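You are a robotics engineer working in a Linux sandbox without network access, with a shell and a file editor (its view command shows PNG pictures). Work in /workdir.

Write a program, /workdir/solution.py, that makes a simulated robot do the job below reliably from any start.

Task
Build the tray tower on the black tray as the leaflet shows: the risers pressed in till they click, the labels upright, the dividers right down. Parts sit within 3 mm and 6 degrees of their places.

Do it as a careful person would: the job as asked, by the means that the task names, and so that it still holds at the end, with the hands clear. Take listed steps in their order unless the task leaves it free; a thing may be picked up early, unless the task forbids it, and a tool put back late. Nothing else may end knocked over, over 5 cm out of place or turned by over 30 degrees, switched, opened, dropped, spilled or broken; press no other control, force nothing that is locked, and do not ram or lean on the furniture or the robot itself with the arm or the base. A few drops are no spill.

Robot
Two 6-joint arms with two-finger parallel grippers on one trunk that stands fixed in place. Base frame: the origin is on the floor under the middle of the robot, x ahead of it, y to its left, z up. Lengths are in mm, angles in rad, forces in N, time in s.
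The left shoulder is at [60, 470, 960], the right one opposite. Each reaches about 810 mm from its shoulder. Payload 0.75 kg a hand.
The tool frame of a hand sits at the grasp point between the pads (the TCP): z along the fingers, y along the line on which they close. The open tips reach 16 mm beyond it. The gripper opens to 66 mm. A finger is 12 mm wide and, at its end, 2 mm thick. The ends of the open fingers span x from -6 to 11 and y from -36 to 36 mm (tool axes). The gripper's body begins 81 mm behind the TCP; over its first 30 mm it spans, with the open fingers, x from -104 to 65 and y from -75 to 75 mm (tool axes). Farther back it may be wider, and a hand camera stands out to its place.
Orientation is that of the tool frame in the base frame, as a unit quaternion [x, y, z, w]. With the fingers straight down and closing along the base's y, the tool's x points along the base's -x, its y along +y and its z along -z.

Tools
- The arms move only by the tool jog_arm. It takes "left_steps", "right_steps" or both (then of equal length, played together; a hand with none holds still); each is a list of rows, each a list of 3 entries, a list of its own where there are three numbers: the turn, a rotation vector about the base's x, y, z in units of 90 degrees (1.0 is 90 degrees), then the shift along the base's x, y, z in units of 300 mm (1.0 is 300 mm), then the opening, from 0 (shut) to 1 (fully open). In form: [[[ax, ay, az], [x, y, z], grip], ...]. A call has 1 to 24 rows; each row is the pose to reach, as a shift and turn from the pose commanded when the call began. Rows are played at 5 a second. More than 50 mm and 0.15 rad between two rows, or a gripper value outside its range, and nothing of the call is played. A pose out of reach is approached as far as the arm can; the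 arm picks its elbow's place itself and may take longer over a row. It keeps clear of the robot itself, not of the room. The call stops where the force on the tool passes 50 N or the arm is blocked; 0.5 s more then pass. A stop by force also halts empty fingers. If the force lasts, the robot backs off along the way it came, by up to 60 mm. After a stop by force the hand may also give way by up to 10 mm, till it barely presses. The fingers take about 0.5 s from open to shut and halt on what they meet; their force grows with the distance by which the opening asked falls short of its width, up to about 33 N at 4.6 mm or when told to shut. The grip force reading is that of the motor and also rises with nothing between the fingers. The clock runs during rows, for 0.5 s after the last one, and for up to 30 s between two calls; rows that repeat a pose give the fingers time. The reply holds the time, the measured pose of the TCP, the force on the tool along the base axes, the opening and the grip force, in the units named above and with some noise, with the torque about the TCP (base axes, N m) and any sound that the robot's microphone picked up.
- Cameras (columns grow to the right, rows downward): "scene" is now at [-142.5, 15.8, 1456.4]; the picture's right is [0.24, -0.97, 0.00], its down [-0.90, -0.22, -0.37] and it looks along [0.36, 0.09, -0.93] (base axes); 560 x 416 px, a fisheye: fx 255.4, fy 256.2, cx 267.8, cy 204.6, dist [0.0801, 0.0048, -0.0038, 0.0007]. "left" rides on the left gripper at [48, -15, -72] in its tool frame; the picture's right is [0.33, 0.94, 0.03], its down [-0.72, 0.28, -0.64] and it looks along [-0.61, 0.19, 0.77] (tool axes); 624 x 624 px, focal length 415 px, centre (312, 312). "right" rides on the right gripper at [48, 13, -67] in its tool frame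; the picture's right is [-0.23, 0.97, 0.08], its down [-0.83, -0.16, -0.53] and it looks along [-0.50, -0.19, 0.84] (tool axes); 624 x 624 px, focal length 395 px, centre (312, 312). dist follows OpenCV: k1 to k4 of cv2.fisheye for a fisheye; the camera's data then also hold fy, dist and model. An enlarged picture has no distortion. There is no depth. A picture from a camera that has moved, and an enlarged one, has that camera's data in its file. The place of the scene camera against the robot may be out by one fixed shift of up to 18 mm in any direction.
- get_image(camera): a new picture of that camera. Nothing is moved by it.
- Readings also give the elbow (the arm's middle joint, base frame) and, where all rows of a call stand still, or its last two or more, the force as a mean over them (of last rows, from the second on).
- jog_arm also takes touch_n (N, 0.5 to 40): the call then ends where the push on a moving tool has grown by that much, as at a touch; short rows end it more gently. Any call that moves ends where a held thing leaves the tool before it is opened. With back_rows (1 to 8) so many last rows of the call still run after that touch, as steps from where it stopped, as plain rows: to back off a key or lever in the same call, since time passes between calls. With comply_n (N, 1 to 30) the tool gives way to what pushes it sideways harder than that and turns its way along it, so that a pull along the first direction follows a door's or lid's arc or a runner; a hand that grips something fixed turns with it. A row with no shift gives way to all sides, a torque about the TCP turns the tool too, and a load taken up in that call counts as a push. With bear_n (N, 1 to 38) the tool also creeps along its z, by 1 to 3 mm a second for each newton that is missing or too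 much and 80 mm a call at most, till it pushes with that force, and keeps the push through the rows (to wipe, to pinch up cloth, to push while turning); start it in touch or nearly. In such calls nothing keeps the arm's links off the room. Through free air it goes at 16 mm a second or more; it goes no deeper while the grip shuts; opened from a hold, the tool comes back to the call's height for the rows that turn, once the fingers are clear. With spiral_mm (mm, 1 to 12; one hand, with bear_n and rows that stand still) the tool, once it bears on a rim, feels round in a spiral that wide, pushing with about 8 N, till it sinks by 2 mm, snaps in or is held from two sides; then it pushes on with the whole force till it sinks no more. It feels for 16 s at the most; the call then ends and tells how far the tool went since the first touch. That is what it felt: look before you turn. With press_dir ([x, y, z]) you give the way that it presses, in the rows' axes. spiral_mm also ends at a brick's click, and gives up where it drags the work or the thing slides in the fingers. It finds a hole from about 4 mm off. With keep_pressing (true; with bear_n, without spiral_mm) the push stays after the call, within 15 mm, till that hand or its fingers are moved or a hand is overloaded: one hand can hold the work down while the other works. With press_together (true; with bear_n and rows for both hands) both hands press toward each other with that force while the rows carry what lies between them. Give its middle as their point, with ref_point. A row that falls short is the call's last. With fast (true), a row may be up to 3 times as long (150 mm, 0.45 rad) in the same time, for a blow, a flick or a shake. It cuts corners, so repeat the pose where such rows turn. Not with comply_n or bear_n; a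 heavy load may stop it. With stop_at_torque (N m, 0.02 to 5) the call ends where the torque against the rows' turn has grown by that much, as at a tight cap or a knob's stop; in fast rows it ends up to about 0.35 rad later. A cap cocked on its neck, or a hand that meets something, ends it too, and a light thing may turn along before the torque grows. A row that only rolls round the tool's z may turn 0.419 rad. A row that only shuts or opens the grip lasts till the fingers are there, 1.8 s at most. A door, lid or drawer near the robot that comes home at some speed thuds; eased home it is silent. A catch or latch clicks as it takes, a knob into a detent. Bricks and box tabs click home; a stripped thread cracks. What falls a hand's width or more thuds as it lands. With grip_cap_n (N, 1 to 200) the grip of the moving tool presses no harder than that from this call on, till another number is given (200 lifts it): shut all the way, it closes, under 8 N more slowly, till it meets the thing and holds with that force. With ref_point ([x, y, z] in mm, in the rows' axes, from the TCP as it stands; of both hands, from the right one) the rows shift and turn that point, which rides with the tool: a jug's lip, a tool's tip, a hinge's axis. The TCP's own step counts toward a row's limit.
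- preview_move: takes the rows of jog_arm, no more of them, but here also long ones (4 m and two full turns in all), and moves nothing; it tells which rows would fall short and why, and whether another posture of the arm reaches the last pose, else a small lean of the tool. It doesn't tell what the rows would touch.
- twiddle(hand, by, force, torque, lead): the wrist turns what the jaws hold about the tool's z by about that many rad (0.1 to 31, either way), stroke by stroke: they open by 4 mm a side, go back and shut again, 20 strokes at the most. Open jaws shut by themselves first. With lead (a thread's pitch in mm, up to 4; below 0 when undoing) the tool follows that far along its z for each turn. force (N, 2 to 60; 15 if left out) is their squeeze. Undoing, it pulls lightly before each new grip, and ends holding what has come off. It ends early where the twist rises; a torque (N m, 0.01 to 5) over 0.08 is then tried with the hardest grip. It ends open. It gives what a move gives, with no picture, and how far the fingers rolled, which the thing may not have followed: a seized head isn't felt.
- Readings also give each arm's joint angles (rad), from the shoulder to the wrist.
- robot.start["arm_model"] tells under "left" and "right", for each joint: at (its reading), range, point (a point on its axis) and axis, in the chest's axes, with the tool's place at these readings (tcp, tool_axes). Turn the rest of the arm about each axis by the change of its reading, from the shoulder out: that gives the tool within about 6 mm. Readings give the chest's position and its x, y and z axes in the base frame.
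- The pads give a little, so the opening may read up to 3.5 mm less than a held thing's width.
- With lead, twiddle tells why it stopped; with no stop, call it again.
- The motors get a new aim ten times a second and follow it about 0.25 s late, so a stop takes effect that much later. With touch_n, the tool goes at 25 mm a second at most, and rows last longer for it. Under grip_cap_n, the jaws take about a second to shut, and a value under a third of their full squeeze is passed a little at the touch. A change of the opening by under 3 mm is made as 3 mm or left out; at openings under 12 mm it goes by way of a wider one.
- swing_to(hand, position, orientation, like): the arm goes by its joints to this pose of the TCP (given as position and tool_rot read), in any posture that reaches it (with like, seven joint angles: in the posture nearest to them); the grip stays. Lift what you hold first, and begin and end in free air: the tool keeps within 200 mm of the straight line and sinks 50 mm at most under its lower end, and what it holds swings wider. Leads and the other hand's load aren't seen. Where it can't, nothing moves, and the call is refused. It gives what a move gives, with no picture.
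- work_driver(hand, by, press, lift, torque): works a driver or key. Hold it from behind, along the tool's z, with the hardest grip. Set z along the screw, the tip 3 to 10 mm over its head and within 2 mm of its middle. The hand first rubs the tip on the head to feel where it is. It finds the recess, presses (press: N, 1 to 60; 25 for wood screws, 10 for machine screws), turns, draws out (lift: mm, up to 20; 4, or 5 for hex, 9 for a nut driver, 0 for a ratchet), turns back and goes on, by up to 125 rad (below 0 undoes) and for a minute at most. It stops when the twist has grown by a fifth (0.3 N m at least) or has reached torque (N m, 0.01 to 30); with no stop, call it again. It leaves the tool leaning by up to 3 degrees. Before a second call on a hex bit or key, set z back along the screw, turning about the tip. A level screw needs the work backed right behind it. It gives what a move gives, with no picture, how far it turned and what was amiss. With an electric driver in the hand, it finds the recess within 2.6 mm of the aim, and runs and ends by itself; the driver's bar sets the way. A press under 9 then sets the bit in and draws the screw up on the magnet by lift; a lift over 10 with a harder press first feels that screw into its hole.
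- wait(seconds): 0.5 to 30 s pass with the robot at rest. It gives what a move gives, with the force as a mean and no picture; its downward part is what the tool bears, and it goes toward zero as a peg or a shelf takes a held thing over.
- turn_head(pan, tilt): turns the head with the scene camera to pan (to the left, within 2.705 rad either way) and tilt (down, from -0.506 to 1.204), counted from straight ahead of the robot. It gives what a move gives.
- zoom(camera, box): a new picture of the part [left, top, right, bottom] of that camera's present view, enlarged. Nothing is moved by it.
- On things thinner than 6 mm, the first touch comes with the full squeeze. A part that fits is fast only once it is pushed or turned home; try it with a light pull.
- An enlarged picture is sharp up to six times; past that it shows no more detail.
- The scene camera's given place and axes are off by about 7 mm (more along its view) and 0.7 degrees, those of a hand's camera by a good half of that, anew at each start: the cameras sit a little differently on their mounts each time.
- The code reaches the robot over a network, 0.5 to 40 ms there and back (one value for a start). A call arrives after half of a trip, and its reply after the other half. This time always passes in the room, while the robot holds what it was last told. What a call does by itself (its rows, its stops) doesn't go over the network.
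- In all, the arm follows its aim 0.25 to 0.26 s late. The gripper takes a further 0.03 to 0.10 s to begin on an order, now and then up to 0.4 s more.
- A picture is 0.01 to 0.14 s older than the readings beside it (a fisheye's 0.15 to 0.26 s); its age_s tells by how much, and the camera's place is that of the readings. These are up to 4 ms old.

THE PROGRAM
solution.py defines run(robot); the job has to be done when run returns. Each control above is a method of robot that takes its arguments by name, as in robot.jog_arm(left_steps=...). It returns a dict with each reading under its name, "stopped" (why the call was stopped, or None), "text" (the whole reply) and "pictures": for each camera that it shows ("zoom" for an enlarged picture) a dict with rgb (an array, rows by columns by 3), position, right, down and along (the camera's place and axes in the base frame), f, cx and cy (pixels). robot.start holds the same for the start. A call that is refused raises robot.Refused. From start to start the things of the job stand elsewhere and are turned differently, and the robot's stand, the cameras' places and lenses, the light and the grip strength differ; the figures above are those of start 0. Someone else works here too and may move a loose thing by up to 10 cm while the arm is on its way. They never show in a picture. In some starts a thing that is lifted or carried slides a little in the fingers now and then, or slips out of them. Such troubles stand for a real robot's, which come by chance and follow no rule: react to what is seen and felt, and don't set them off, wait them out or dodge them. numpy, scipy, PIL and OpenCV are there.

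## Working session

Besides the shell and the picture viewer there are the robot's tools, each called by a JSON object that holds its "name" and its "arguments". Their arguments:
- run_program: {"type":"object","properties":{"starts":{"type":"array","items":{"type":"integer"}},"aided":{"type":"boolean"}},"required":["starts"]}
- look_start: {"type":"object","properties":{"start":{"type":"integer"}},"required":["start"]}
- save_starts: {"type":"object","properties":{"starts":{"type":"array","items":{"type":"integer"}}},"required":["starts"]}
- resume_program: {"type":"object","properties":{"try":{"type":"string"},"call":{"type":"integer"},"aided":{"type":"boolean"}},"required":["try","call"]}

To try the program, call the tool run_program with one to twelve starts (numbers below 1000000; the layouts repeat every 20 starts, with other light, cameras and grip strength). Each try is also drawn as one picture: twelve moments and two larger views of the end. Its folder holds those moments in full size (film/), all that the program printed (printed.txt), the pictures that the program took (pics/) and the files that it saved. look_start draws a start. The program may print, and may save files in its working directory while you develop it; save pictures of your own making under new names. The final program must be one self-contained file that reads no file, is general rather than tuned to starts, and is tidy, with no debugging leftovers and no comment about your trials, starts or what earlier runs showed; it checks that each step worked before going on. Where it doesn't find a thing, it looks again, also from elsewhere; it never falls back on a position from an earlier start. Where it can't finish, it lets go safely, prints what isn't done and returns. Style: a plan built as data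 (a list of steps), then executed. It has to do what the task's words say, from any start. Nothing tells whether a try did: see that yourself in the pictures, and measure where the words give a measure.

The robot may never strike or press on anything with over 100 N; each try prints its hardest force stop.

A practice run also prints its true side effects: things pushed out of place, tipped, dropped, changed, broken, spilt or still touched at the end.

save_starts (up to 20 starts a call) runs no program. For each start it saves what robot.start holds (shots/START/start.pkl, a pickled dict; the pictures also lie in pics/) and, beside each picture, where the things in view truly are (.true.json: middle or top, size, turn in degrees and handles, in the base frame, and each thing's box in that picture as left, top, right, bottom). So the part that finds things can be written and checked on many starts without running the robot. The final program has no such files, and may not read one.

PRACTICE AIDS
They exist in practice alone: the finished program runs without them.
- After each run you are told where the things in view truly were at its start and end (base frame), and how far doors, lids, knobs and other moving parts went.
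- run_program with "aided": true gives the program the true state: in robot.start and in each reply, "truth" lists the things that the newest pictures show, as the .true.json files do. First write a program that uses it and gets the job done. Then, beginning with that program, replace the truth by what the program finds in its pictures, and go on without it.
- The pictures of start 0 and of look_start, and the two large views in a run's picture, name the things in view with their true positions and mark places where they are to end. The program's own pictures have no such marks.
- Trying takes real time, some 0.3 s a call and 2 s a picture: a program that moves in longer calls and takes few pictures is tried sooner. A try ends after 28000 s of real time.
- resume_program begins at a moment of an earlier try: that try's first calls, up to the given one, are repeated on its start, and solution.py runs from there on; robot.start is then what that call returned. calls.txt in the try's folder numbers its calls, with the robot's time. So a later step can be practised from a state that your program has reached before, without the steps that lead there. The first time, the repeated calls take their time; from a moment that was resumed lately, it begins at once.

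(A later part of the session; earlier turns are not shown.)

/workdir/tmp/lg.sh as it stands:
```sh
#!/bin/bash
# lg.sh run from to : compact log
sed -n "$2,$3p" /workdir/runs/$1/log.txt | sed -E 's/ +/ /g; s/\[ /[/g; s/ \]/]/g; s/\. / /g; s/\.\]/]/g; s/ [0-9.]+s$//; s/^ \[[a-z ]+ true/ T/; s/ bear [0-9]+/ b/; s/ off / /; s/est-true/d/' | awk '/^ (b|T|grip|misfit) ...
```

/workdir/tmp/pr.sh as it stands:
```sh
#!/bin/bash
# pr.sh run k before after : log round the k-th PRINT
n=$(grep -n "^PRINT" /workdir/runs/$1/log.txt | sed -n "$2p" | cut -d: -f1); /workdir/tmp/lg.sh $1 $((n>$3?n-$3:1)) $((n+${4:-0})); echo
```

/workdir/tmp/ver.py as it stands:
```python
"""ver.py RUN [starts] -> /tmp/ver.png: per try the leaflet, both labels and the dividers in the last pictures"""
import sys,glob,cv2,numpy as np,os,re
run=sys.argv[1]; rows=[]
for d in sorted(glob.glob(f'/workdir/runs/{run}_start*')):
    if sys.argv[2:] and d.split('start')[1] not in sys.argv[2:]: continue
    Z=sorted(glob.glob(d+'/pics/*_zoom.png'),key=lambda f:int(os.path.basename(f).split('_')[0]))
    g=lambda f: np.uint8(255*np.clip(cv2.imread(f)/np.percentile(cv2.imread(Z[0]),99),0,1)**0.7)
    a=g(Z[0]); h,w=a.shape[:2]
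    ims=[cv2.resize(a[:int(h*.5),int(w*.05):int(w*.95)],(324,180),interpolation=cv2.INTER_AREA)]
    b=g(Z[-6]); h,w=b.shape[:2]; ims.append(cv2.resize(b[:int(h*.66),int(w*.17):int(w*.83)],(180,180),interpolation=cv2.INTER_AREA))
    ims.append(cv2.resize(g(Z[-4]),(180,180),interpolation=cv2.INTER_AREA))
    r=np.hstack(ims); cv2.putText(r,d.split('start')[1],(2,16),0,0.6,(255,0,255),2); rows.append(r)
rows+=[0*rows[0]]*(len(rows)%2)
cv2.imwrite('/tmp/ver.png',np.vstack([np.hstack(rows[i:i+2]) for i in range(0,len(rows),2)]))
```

```bash
cd /workdir; ls; cat build.sh; diff -rq src bak/src_026
```

```text
__pycache__
bak
build.sh
data
exp
pics
runs
shots
solution.py
src
start0
tmp
#!/bin/bash
# usage: build.sh [extra files...]   (no args = final build)
cd /workdir; cat src/[a-y]_*.py "$@" > solution.py; python -m py_compile solution.py && wc -l solution.py
```

```bash
cd /workdir; export OMP_NUM_THREADS=1 OPENBLAS_NUM_THREADS=1; tmp/pr.sh 026_start339 1 9 8; python tmp/ver.py 026
```

```text
> 744 872.4 r1116 let_go left riser grip 26.1 w 26.2 0.0;
 L114 748 |x|=1.1 ris:688/0.83 blu:2871/0.89
  misfit [0.2 0 -0.3] rise -0.3 lean 0.1;
= 748 875.4 r1120 do pen tray[0 0 86.4]
> 748 875.4 r1120 pick pen tray r30@[0 -84 13]
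 L115 753 |x|=2.1 pen:5536/0.39 WIDE FAILED
 
PRINT 753 Looking again, as the pen tray is not where it was thought to be.
> 753 889.1 r1127 recover pen tray
 find pen tray True [505 -307 773] lean 0
> 763 895.6 r1142 hunt
> 763 895.6 r1143 pick pen tray r40f@[0 84 13]
 L116 767 |x|=1.3 pen:3857/0.89
 
 L117 770 |x|=1.0 pen:3997/0.86
 
```

View /tmp/ver.png

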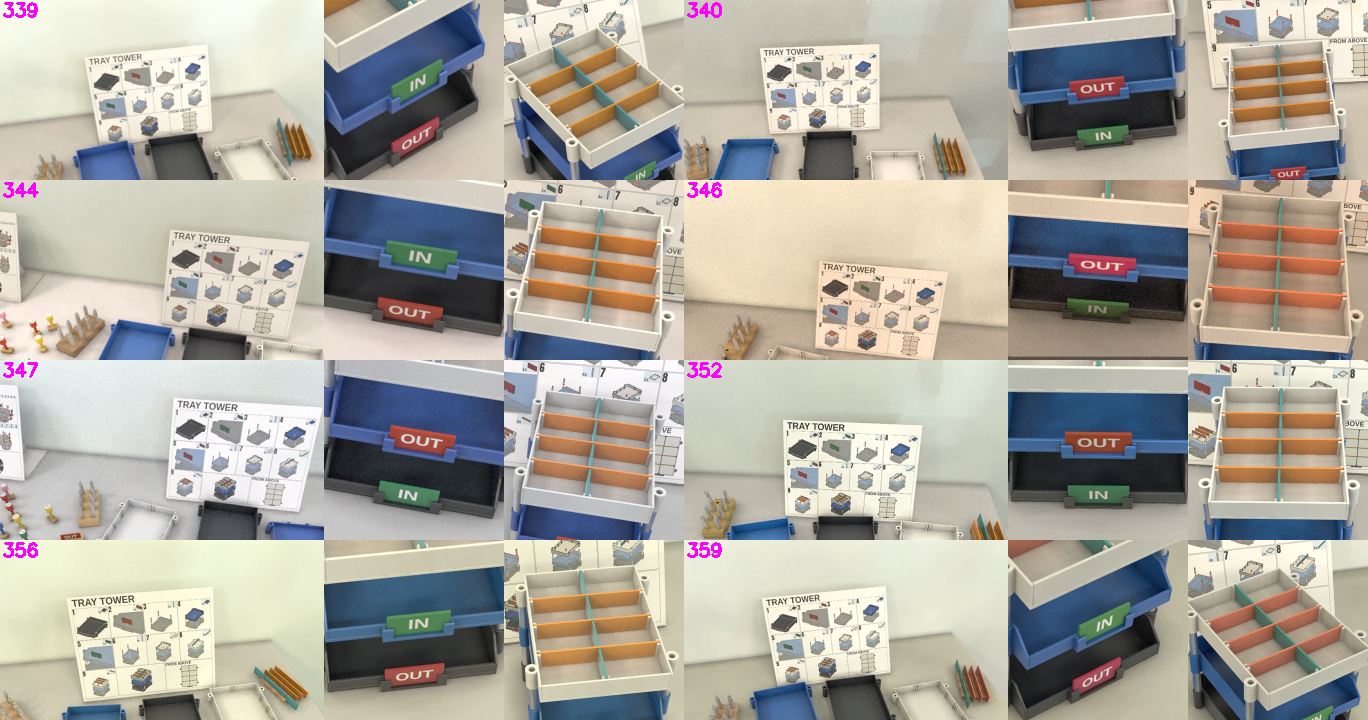

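```bash
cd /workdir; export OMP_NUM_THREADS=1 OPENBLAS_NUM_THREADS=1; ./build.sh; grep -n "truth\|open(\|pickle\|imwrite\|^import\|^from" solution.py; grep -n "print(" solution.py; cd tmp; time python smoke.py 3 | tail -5
```

```text
2368 solution.py
9:from collections import namedtuple
10:from contextlib import suppress
11:from copy import copy
12:from itertools import cycle, permutations, product
14:import cv2
15:import numpy as np
16:from scipy.sparse.csgraph import dijkstra
17:from scipy.spatial import ConvexHull, KDTree
18:from scipy.spatial.transform import Rotation
2335:                print(f"Looking again, as {trouble}.")
2364:        print(f"Giving up, as {trouble}.")
2368:    print(f"Not fitted: {', '.join(undone)}." if undone else "The tower is built.")
The tower is built.[0 0] 0
[1 0] 0
jogs 313
peak MB 310

real	0m41.228s
user	0m41.567s
sys	0m0.324s
```

{"name": "run_program", "arguments": {"starts": [400,401,402,403,404,405,406,407]}}

```text
start 400: the program ran to its end; ended at 1126 s after 915 calls; force stops 0; side effects: none; picture: runs/027_start400/film.png
truly, at the start (base frame, mm): memo tray middle [629.0, 70.0, 768.0], turned -89.0 degrees; memo tray middle [592.0, 342.0, 768.0], turned -89.0 degrees; pen tray middle [535.0, -149.0, 764.0], turned -90.0 degrees; label plate middle [432.0, 482.0, 768.0], turned 71.0 degrees; label plate middle [467.0, 470.0, 768.0], turned 71.0 degrees; long divider middle [630.0, -301.0, 768.0], turned -1.0 degrees; short divider middle [630.0, -323.0, 768.0], turned -1.0 degrees; short divider middle [629.0, -345.0, 768.0], turned -1.0 degrees; short divider middle [629.0, -367.0, 768.0], turned -1.0 degrees; tray riser middle [558.0, 509.0, 791.0], turned 109.0 degrees; round stamp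 middle [424.0, 738.0, 780.0], turned -107.0 degrees; oblong stamp middle [442.0, 847.0, 780.0], turned -72.0 degrees; oblong stamp middle [435.0, 665.0, 780.0], turned -117.0 degrees; round stamp middle [470.0, 934.0, 780.0], turned -117.0 degrees; round stamp middle [525.0, 814.0, 780.0], turned -65.0 degrees; round stamp middle [511.0, 670.0, 780.0], turned -89.0 degrees
truly, at the end (base frame, mm): memo tray middle [550.0, 117.0, 768.0], turned -81.0 degrees; memo tray middle [550.0, 116.0, 848.0], turned -81.0 degrees; pen tray middle [553.0, 116.0, 924.0], turned -81.0 degrees; label plate middle [443.0, 99.0, 766.0], turned -81.0 degrees; label plate middle [443.0, 99.0, 846.0], turned -81.0 degrees; long divider middle [553.0, 116.0, 926.0], turned -171.0 degrees; short divider middle [604.0, 125.0, 926.0], turned 99.0 degrees; short divider middle [552.0, 116.0, 926.0], turned 99.0 degrees; short divider middle [502.0, 107.0, 926.0], turned 99.0 degrees; tray riser middle [461.0, 191.0, 804.0], turned 74.0 degrees; tray riser middle [645.0, 43.0, 884.0], turned 151.0 degrees; tray riser middle [616.0, 216.0, 885.0], turned 14.0 degrees; tray riser middle [461.0, 190.0, 884.0], turned 75.0 degrees; tray riser middle [489.0, 18.0, 884.0], turned -105.0 degrees; tray riser middle [489.0, 18.0, 804.0], turned -151.0 degrees; round stamp middle [424.0, 738.0, 780.0], turned -107.0 degrees
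The tower is built.

start 401: the program ran to its end; ended at 839 s after 826 calls; force stops 0; side effects: none; picture: runs/027_start401/film.png
truly, at the start (base frame, mm): memo tray middle [411.0, -52.0, 775.0], turned -104.0 degrees; memo tray middle [485.0, 182.0, 775.0], turned -100.0 degrees; pen tray middle [368.0, -285.0, 771.0], turned -103.0 degrees; label plate middle [423.0, 409.0, 775.0], turned 65.0 degrees; label plate middle [384.0, 427.0, 775.0], turned 65.0 degrees; long divider middle [382.0, -511.0, 775.0], turned -15.0 degrees; short divider middle [389.0, -486.0, 775.0], turned -15.0 degrees; short divider middle [402.0, -437.0, 775.0], turned -15.0 degrees; short divider middle [395.0, -461.0, 775.0], turned -15.0 degrees; tray riser middle [541.0, 358.0, 802.0], turned 8.0 degrees; tray riser middle [583.0, 349.0, 802.0], turned 149.0 degrees; tray riser middle [625.0, 340.0, 802.0], turned 2.0 degrees; tray riser middle [666.0, 331.0, 802.0], turned -6.0 degrees; tray riser middle [533.0, 319.0, 802.0], turned -95.0 degrees; tray riser middle [574.0, 310.0, 802.0], turned -7.0 degrees; tray riser middle [616.0, 300.0, 802.0], turned 41.0 degrees
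truly, at the end (base frame, mm): memo tray middle [410.0, -50.0, 775.0], turned -104.0 degrees; memo tray middle [410.0, -51.0, 866.0], turned -104.0 degrees; pen tray middle [413.0, -52.0, 954.0], turned -104.0 degrees; label plate middle [289.0, -20.0, 773.0], turned -104.0 degrees; label plate middle [290.0, -21.0, 864.0], turned -104.0 degrees; long divider middle [413.0, -52.0, 956.0], turned 166.0 degrees; short divider middle [355.0, -38.0, 956.0], turned 76.0 degrees; short divider middle [471.0, -67.0, 956.0], turned -104.0 degrees; short divider middle [413.0, -52.0, 956.0], turned -104.0 degrees; tray riser middle [477.0, -172.0, 909.0], turned -110.0 degrees; tray riser middle [350.0, 68.0, 909.0], turned 109.0 degrees; tray riser middle [526.0, 24.0, 909.0], turned 34.0 degrees; tray riser middle [477.0, -171.0, 817.0], turned 131.0 degrees; tray riser middle [350.0, 69.0, 817.0], turned -48.0 degrees; tray riser middle [301.0, -127.0, 909.0], turned 27.0 degrees; oblong stamp middle [434.0, 730.0, 784.0], turned -108.0 degrees
The tower is built.

start 402: the program ran to its end; ended at 780 s after 761 calls; force stops 0; side effects: none; picture: runs/027_start402/film.png
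truly, at the start (base frame, mm): memo tray middle [438.0, -58.0, 776.0], turned -125.0 degrees; memo tray middle [445.0, 177.0, 776.0], turned -104.0 degrees; pen tray middle [377.0, -297.0, 773.0], turned -102.0 degrees; label plate middle [478.0, 380.0, 776.0], turned 103.0 degrees; label plate middle [515.0, 388.0, 776.0], turned 103.0 degrees; long divider middle [426.0, -433.0, 776.0], turned -7.0 degrees; short divider middle [424.0, -455.0, 776.0], turned -7.0 degrees; short divider middle [421.0, -477.0, 776.0], turned -7.0 degrees; short divider middle [418.0, -499.0, 776.0], turned -7.0 degrees; tray riser middle [595.0, 393.0, 800.0], turned 75.0 degrees; tray riser middle [585.0, 359.0, 800.0], turned 75.0 degrees; tray riser middle [621.0, 349.0, 800.0], turned -17.0 degrees; tray riser middle [657.0, 339.0, 800.0], turned 75.0 degrees; tray riser middle [693.0, 329.0, 800.0], turned -31.0 degrees; round stamp middle [445.0, 731.0, 789.0], turned -126.0 degrees; oblong stamp middle [422.0, 663.0, 789.0], turned -127.0 degrees
truly, at the end (base frame, mm): memo tray middle [435.0, -57.0, 776.0], turned -125.0 degrees; memo tray middle [435.0, -58.0, 856.0], turned -125.0 degrees; pen tray middle [438.0, -60.0, 933.0], turned -125.0 degrees; label plate middle [346.0, 4.0, 774.0], turned -124.0 degrees; label plate middle [346.0, 4.0, 855.0], turned 55.0 degrees; long divider middle [438.0, -60.0, 935.0], turned 145.0 degrees; short divider middle [481.0, -90.0, 935.0], turned 55.0 degrees; short divider middle [395.0, -30.0, 935.0], turned 55.0 degrees; short divider middle [437.0, -60.0, 935.0], turned 55.0 degrees; tray riser middle [423.0, 58.0, 813.0], turned 39.0 degrees; tray riser middle [452.0, -177.0, 893.0], turned -106.0 degrees; tray riser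 middle [322.0, -86.0, 893.0], turned 24.0 degrees; tray riser middle [423.0, 58.0, 893.0], turned 140.0 degrees; tray riser middle [452.0, -177.0, 813.0], turned -6.0 degrees; tray riser middle [553.0, -32.0, 813.0], turned -127.0 degrees; tray riser middle [322.0, -86.0, 813.0], turned 17.0 degrees
The tower is built.

start 403: the program ran to its end; ended at 824 s after 781 calls; force stops 0; side effects: none; picture: runs/027_start403/film.png
truly, at the start (base frame, mm): memo tray middle [432.0, -38.0, 768.0], turned -102.0 degrees; memo tray middle [342.0, -261.0, 768.0], turned 79.0 degrees; pen tray middle [444.0, 194.0, 764.0], turned 94.0 degrees; label plate middle [410.0, 365.0, 768.0], turned 62.0 degrees; label plate middle [443.0, 347.0, 768.0], turned 62.0 degrees; long divider middle [345.0, -413.0, 768.0], turned -12.0 degrees; short divider middle [340.0, -435.0, 768.0], turned -12.0 degrees; short divider middle [335.0, -457.0, 768.0], turned -12.0 degrees; short divider middle [331.0, -478.0, 768.0], turned -12.0 degrees; tray riser middle [524.0, 429.0, 791.0], turned 27.0 degrees; tray riser middle [554.0, 407.0, 791.0], turned -70.0 degrees; tray riser middle [584.0, 386.0, 791.0], turned 97.0 degrees; tray riser middle [614.0, 365.0, 791.0], turned -32.0 degrees; tray riser middle [504.0, 400.0, 791.0], turned 39.0 degrees; tray riser middle [534.0, 379.0, 791.0], turned 147.0 degrees; tray riser middle [564.0, 357.0, 791.0], turned 55.0 degrees
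truly, at the end (base frame, mm): memo tray middle [429.0, -36.0, 768.0], turned -102.0 degrees; memo tray middle [428.0, -37.0, 847.0], turned -102.0 degrees; pen tray middle [431.0, -38.0, 923.0], turned 78.0 degrees; label plate middle [323.0, -14.0, 766.0], turned -102.0 degrees; label plate middle [323.0, -14.0, 845.0], turned -102.0 degrees; long divider middle [431.0, -37.0, 925.0], turned 168.0 degrees; short divider middle [381.0, -27.0, 925.0], turned -102.0 degrees; short divider middle [431.0, -38.0, 925.0], turned -102.0 degrees; short divider middle [481.0, -49.0, 925.0], turned -102.0 degrees; tray riser middle [373.0, 64.0, 884.0], turned -19.0 degrees; tray riser middle [337.0, -106.0, 884.0], turned -85.0 degrees; tray riser middle [526.0, 32.0, 884.0], turned 100.0 degrees; tray riser middle [490.0, -139.0, 884.0], turned -110.0 degrees; tray riser middle [373.0, 65.0, 804.0], turned 111.0 degrees; tray riser middle [490.0, -139.0, 804.0], turned -53.0 degrees; tray riser middle [337.0, -106.0, 804.0], turned 154.0 degrees
Looking again, as the pen tray is not where it was thought to be.
The tower is built.

start 404: the program ran to its end; ended at 1019 s after 876 calls; force stops 0; side effects: none; picture: runs/027_start404/film.png
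truly, at the start (base frame, mm): memo tray middle [485.0, -164.0, 772.0], turned -103.0 degrees; memo tray middle [526.0, 77.0, 772.0], turned -104.0 degrees; pen tray middle [436.0, -397.0, 768.0], turned -103.0 degrees; label plate middle [486.0, 263.0, 772.0], turned 72.0 degrees; label plate middle [445.0, 276.0, 772.0], turned 72.0 degrees; long divider middle [396.0, -586.0, 772.0], turned -12.0 degrees; short divider middle [401.0, -561.0, 772.0], turned -12.0 degrees; short divider middle [406.0, -536.0, 772.0], turned -12.0 degrees; short divider middle [390.0, -611.0, 772.0], turned -12.0 degrees; tray riser middle [582.0, 308.0, 800.0], turned 173.0 degrees; tray riser middle [620.0, 288.0, 800.0], turned -160.0 degrees; tray riser middle [657.0, 268.0, 800.0], turned 3.0 degrees; tray riser middle [695.0, 248.0, 800.0], turned 45.0 degrees; tray riser middle [563.0, 272.0, 800.0], turned 62.0 degrees; tray riser middle [600.0, 252.0, 800.0], turned 124.0 degrees; tray riser middle [638.0, 232.0, 800.0], turned -83.0 degrees
truly, at the end (base frame, mm): memo tray middle [484.0, -161.0, 772.0], turned -104.0 degrees; memo tray middle [484.0, -161.0, 864.0], turned -104.0 degrees; pen tray middle [488.0, -163.0, 952.0], turned -104.0 degrees; label plate middle [363.0, -132.0, 770.0], turned -104.0 degrees; label plate middle [362.0, -132.0, 862.0], turned -104.0 degrees; long divider middle [488.0, -163.0, 954.0], turned 166.0 degrees; short divider middle [430.0, -148.0, 954.0], turned 76.0 degrees; short divider middle [488.0, -162.0, 954.0], turned -104.0 degrees; short divider middle [546.0, -177.0, 954.0], turned -104.0 degrees; tray riser middle [600.0, -85.0, 815.0], turned 95.0 degrees; tray riser middle [600.0, -85.0, 907.0], turned -73.0 degrees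; tray riser middle [423.0, -42.0, 907.0], turned 1.0 degrees; tray riser middle [552.0, -282.0, 907.0], turned -128.0 degrees; tray riser middle [375.0, -239.0, 907.0], turned 14.0 degrees; divider holder middle [398.0, -574.0, 759.0], turned -102.0 degrees
The tower is built.

start 405: the program ran to its end; ended at 1045 s after 935 calls; force stops 0; side effects: none; picture: runs/027_start405/film.png
truly, at the start (base frame, mm): memo tray middle [458.0, 83.0, 772.0], turned -86.0 degrees; memo tray middle [482.0, -194.0, 772.0], turned -73.0 degrees; pen tray middle [427.0, 310.0, 769.0], turned -86.0 degrees; label plate middle [320.0, 500.0, 772.0], turned 117.0 degrees; label plate middle [286.0, 484.0, 772.0], turned 117.0 degrees; long divider middle [617.0, -283.0, 767.0], turned 11.0 degrees; short divider middle [614.0, -319.0, 772.0], turned 11.0 degrees; short divider middle [618.0, -341.0, 772.0], turned 11.0 degrees; short divider middle [622.0, -363.0, 772.0], turned 11.0 degrees; tray riser middle [407.0, 476.0, 796.0], turned 124.0 degrees; tray riser middle [441.0, 491.0, 796.0], turned 113.0 degrees; tray riser middle [475.0, 505.0, 796.0], turned 39.0 degrees; tray riser middle [509.0, 520.0, 796.0], turned 114.0 degrees; tray riser middle [421.0, 444.0, 796.0], turned 114.0 degrees; tray riser middle [455.0, 458.0, 796.0], turned 162.0 degrees; tray riser middle [489.0, 473.0, 796.0], turned 114.0 degrees
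truly, at the end (base frame, mm): memo tray middle [461.0, 79.0, 772.0], turned -86.0 degrees; memo tray middle [461.0, 78.0, 852.0], turned -86.0 degrees; pen tray middle [464.0, 78.0, 928.0], turned -86.0 degrees; label plate middle [353.0, 70.0, 771.0], turned 94.0 degrees; label plate middle [353.0, 70.0, 850.0], turned 95.0 degrees; long divider middle [464.0, 78.0, 930.0], turned -176.0 degrees; short divider middle [412.0, 74.0, 930.0], turned 94.0 degrees; short divider middle [464.0, 78.0, 930.0], turned 94.0 degrees; short divider middle [516.0, 82.0, 930.0], turned 94.0 degrees; tray riser middle [378.0, 160.0, 889.0], turned 73.0 degrees; tray riser middle [535.0, 172.0, 889.0], turned 0.0 degrees; tray riser middle [392.0, -14.0, 809.0], turned 45.0 degrees; tray riser middle [379.0, 160.0, 809.0], turned 73.0 degrees; tray riser middle [392.0, -15.0, 889.0], turned 64.0 degrees; tray riser middle [549.0, -2.0, 889.0], turned -48.0 degrees; round stamp middle [177.0, 685.0, 785.0], turned -74.0 degrees
The tower is built.

start 406: the program ran to its end; ended at 888 s after 840 calls; force stops 0; side effects: none; picture: runs/027_start406/film.png
truly, at the start (base frame, mm): memo tray middle [373.0, -68.0, 767.0], turned -94.0 degrees; memo tray middle [370.0, -311.0, 767.0], turned 78.0 degrees; pen tray middle [464.0, 160.0, 763.0], turned 73.0 degrees; label plate middle [375.0, 368.0, 767.0], turned 58.0 degrees; label plate middle [341.0, 390.0, 767.0], turned 58.0 degrees; long divider middle [387.0, -467.0, 767.0], turned -15.0 degrees; short divider middle [381.0, -490.0, 767.0], turned -15.0 degrees; short divider middle [375.0, -514.0, 767.0], turned -15.0 degrees; short divider middle [369.0, -537.0, 767.0], turned -15.0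 degrees; tray riser middle [561.0, 374.0, 793.0], turned -116.0 degrees; tray riser middle [625.0, 365.0, 793.0], turned 70.0 degrees; tray riser middle [665.0, 359.0, 793.0], turned -166.0 degrees; tray riser middle [705.0, 353.0, 793.0], turned -104.0 degrees; tray riser middle [579.0, 333.0, 793.0], turned -165.0 degrees; tray riser middle [619.0, 327.0, 793.0], turned 81.0 degrees; tray riser middle [659.0, 321.0, 793.0], turned 108.0 degrees
truly, at the end (base frame, mm): memo tray middle [372.0, -66.0, 767.0], turned -96.0 degrees; memo tray middle [373.0, -66.0, 854.0], turned -96.0 degrees; pen tray middle [376.0, -66.0, 937.0], turned 84.0 degrees; label plate middle [255.0, -55.0, 765.0], turned -96.0 degrees; label plate middle [255.0, -54.0, 852.0], turned 84.0 degrees; long divider middle [376.0, -66.0, 939.0], turned -6.0 degrees; short divider middle [320.0, -61.0, 939.0], turned 84.0 degrees; short divider middle [376.0, -66.0, 939.0], turned 84.0 degrees; short divider middle [432.0, -71.0, 939.0], turned -96.0 degrees; tray riser middle [300.0, 37.0, 894.0], turned 18.0 degrees; tray riser middle [452.0, -170.0, 894.0], turned -154.0 degrees; tray riser middle [281.0, -153.0, 807.0], turned -170.0 degrees; tray riser middle [300.0, 37.0, 807.0], turned 144.0 degrees; tray riser middle [471.0, 20.0, 807.0], turned 46.0 degrees; tray riser middle [471.0, 20.0, 894.0], turned 72.0 degrees; tray riser middle [281.0, -153.0, 894.0], turned 60.0 degrees
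The tower is built.

start 407: the program ran to its end; ended at 1205 s after 982 calls; force stops 0; side effects: none; picture: runs/027_start407/film.png
truly, at the start (base frame, mm): memo tray middle [533.0, -168.0, 772.0], turned -102.0 degrees; memo tray middle [468.0, -386.0, 772.0], turned 82.0 degrees; pen tray middle [545.0, 107.0, 768.0], turned 71.0 degrees; label plate middle [482.0, 308.0, 772.0], turned 100.0 degrees; label plate middle [521.0, 314.0, 772.0], turned 100.0 degrees; long divider middle [547.0, -542.0, 772.0], turned -15.0 degrees; short divider middle [540.0, -565.0, 772.0], turned -15.0 degrees; short divider middle [534.0, -588.0, 772.0], turned -15.0 degrees; short divider middle [528.0, -611.0, 772.0], turned -15.0 degrees; tray riser middle [597.0, 291.0, 797.0], turned -13.0 degrees; tray riser middle [636.0, 298.0, 797.0], turned -49.0 degrees; tray riser middle [603.0, 254.0, 797.0], turned 14.0 degrees; oblong stamp middle [493.0, 595.0, 783.0], turned -50.0 degrees; round stamp middle [559.0, 700.0, 783.0], turned -39.0 degrees; round stamp middle [539.0, 532.0, 783.0], turned -130.0 degrees; round stamp middle [581.0, 592.0, 783.0], turned -107.0 degrees
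truly, at the end (base frame, mm): memo tray middle [535.0, -164.0, 772.0], turned -102.0 degrees; memo tray middle [535.0, -165.0, 857.0], turned -103.0 degrees; pen tray middle [538.0, -166.0, 938.0], turned 77.0 degrees; label plate middle [423.0, -139.0, 770.0], turned -102.0 degrees; label plate middle [422.0, -139.0, 855.0], turned -103.0 degrees; long divider middle [537.0, -166.0, 940.0], turned -13.0 degrees; short divider middle [537.0, -165.0, 940.0], turned 77.0 degrees; short divider middle [484.0, -153.0, 940.0], turned 77.0 degrees; short divider middle [592.0, -178.0, 940.0], turned -102.0 degrees; tray riser middle [600.0, -275.0, 896.0], turned -122.0 degrees; tray riser middle [435.0, -239.0, 896.0], turned -5.0 degrees; tray riser middle [641.0, -92.0, 896.0], turned 155.0 degrees; tray riser middle [476.0, -55.0, 896.0], turned -19.0 degrees; oblong stamp middle [493.0, 595.0, 783.0], turned -50.0 degrees
The tower is built.
```

```bash
cd /workdir; export OMP_NUM_THREADS=1 OPENBLAS_NUM_THREADS=1; cp solution.py bak/final_027.py; python tmp/ver.py 027; ls runs/027_start400; head -c 1500 runs/027_start400/calls.txt; for s in runs/027_start40*; do echo $s $(grep -ci "snap" $s/calls.txt) $(grep -ci "thud" $s/calls.txt); done
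```

```text
calls.txt
film
film.png
pics
printed.txt
solution.py
1 1.4 s jog_arm
2 2.8 s jog_arm
3 4.0 s turn_head
4 4.1 s get_image
5 6.7 s jog_arm
6 12.2 s jog_arm
7 14.3 s jog_arm
8 14.3 s zoom
9 14.4 s zoom
10 14.5 s zoom
11 16.2 s zoom
12 20.6 s zoom
13 24.1 s zoom
14 25.5 s zoom
15 26.4 s zoom
16 27.3 s zoom
17 28.3 s zoom
18 35.7 s jog_arm
19 37.0 s jog_arm
20 37.1 s get_image
21 39.8 s jog_arm
22 39.8 s get_image
23 40.0 s get_image
24 43.4 s jog_arm
25 43.5 s get_image
26 48.9 s jog_arm
27 48.9 s get_image
28 52.1 s jog_arm
29 52.1 s get_image
30 55.3 s jog_arm
31 55.4 s get_image
32 61.0 s jog_arm
33 64.2 s jog_arm
34 68.8 s jog_arm
35 70.2 s jog_arm
36 70.2 s get_image
37 71.7 s jog_arm
38 71.7 s get_image
39 71.9 s get_image
40 75.3 s jog_arm
41 75.4 s get_image
42 80.8 s jog_arm
43 80.8 s get_image
44 83.2 s jog_arm
45 83.2 s get_image
46 86.5 s jog_arm
47 86.5 s get_image
48 94.6 s jog_arm
49 94.6 s get_image
50 98.5 s jog_arm
51 98.5 s get_image
52 110.3 s jog_arm
53 110.3 s get_image
54 114.2 s jog_arm
55 114.2 s get_image
56 126.7 s jog_arm
57 126.7 s get_image
58 127.7 s jog_arm
59 131.5 s jog_arm
60 131.5 s get_image
61 145.3 s jog_arm
62 145.4 s get_image
63 149.2 s jog_arm
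64 149.2 s get_image
65 167.6 s jog_arm
66 167.6 s get_image
67 167.7 s zoom
68 169.1 s jog_arm
69 170.0 s jog_arm
70 172.0 s jog_arm
71 172.0 s get_image
72 172.1 s zoom
73 173.5 s jog_arm
74 174.6 s jog_arm
75 175.6 s jog_arm
76 176.5 s jog_arm
77 177.8 s jog_arm
78 180.4 s jog_arm
79 180.4 s get_image
80 180.5 s zoom
81 182.8 s jog_arm
82 182.8 s runs/027_start400 0 0
runs/027_start401 0 0
runs/027_start402 0 0
runs/027_start403 0 0
runs/027_start404 0 0
runs/027_start405 0 0
runs/027_start406 0 0
runs/027_start407 0 0
```

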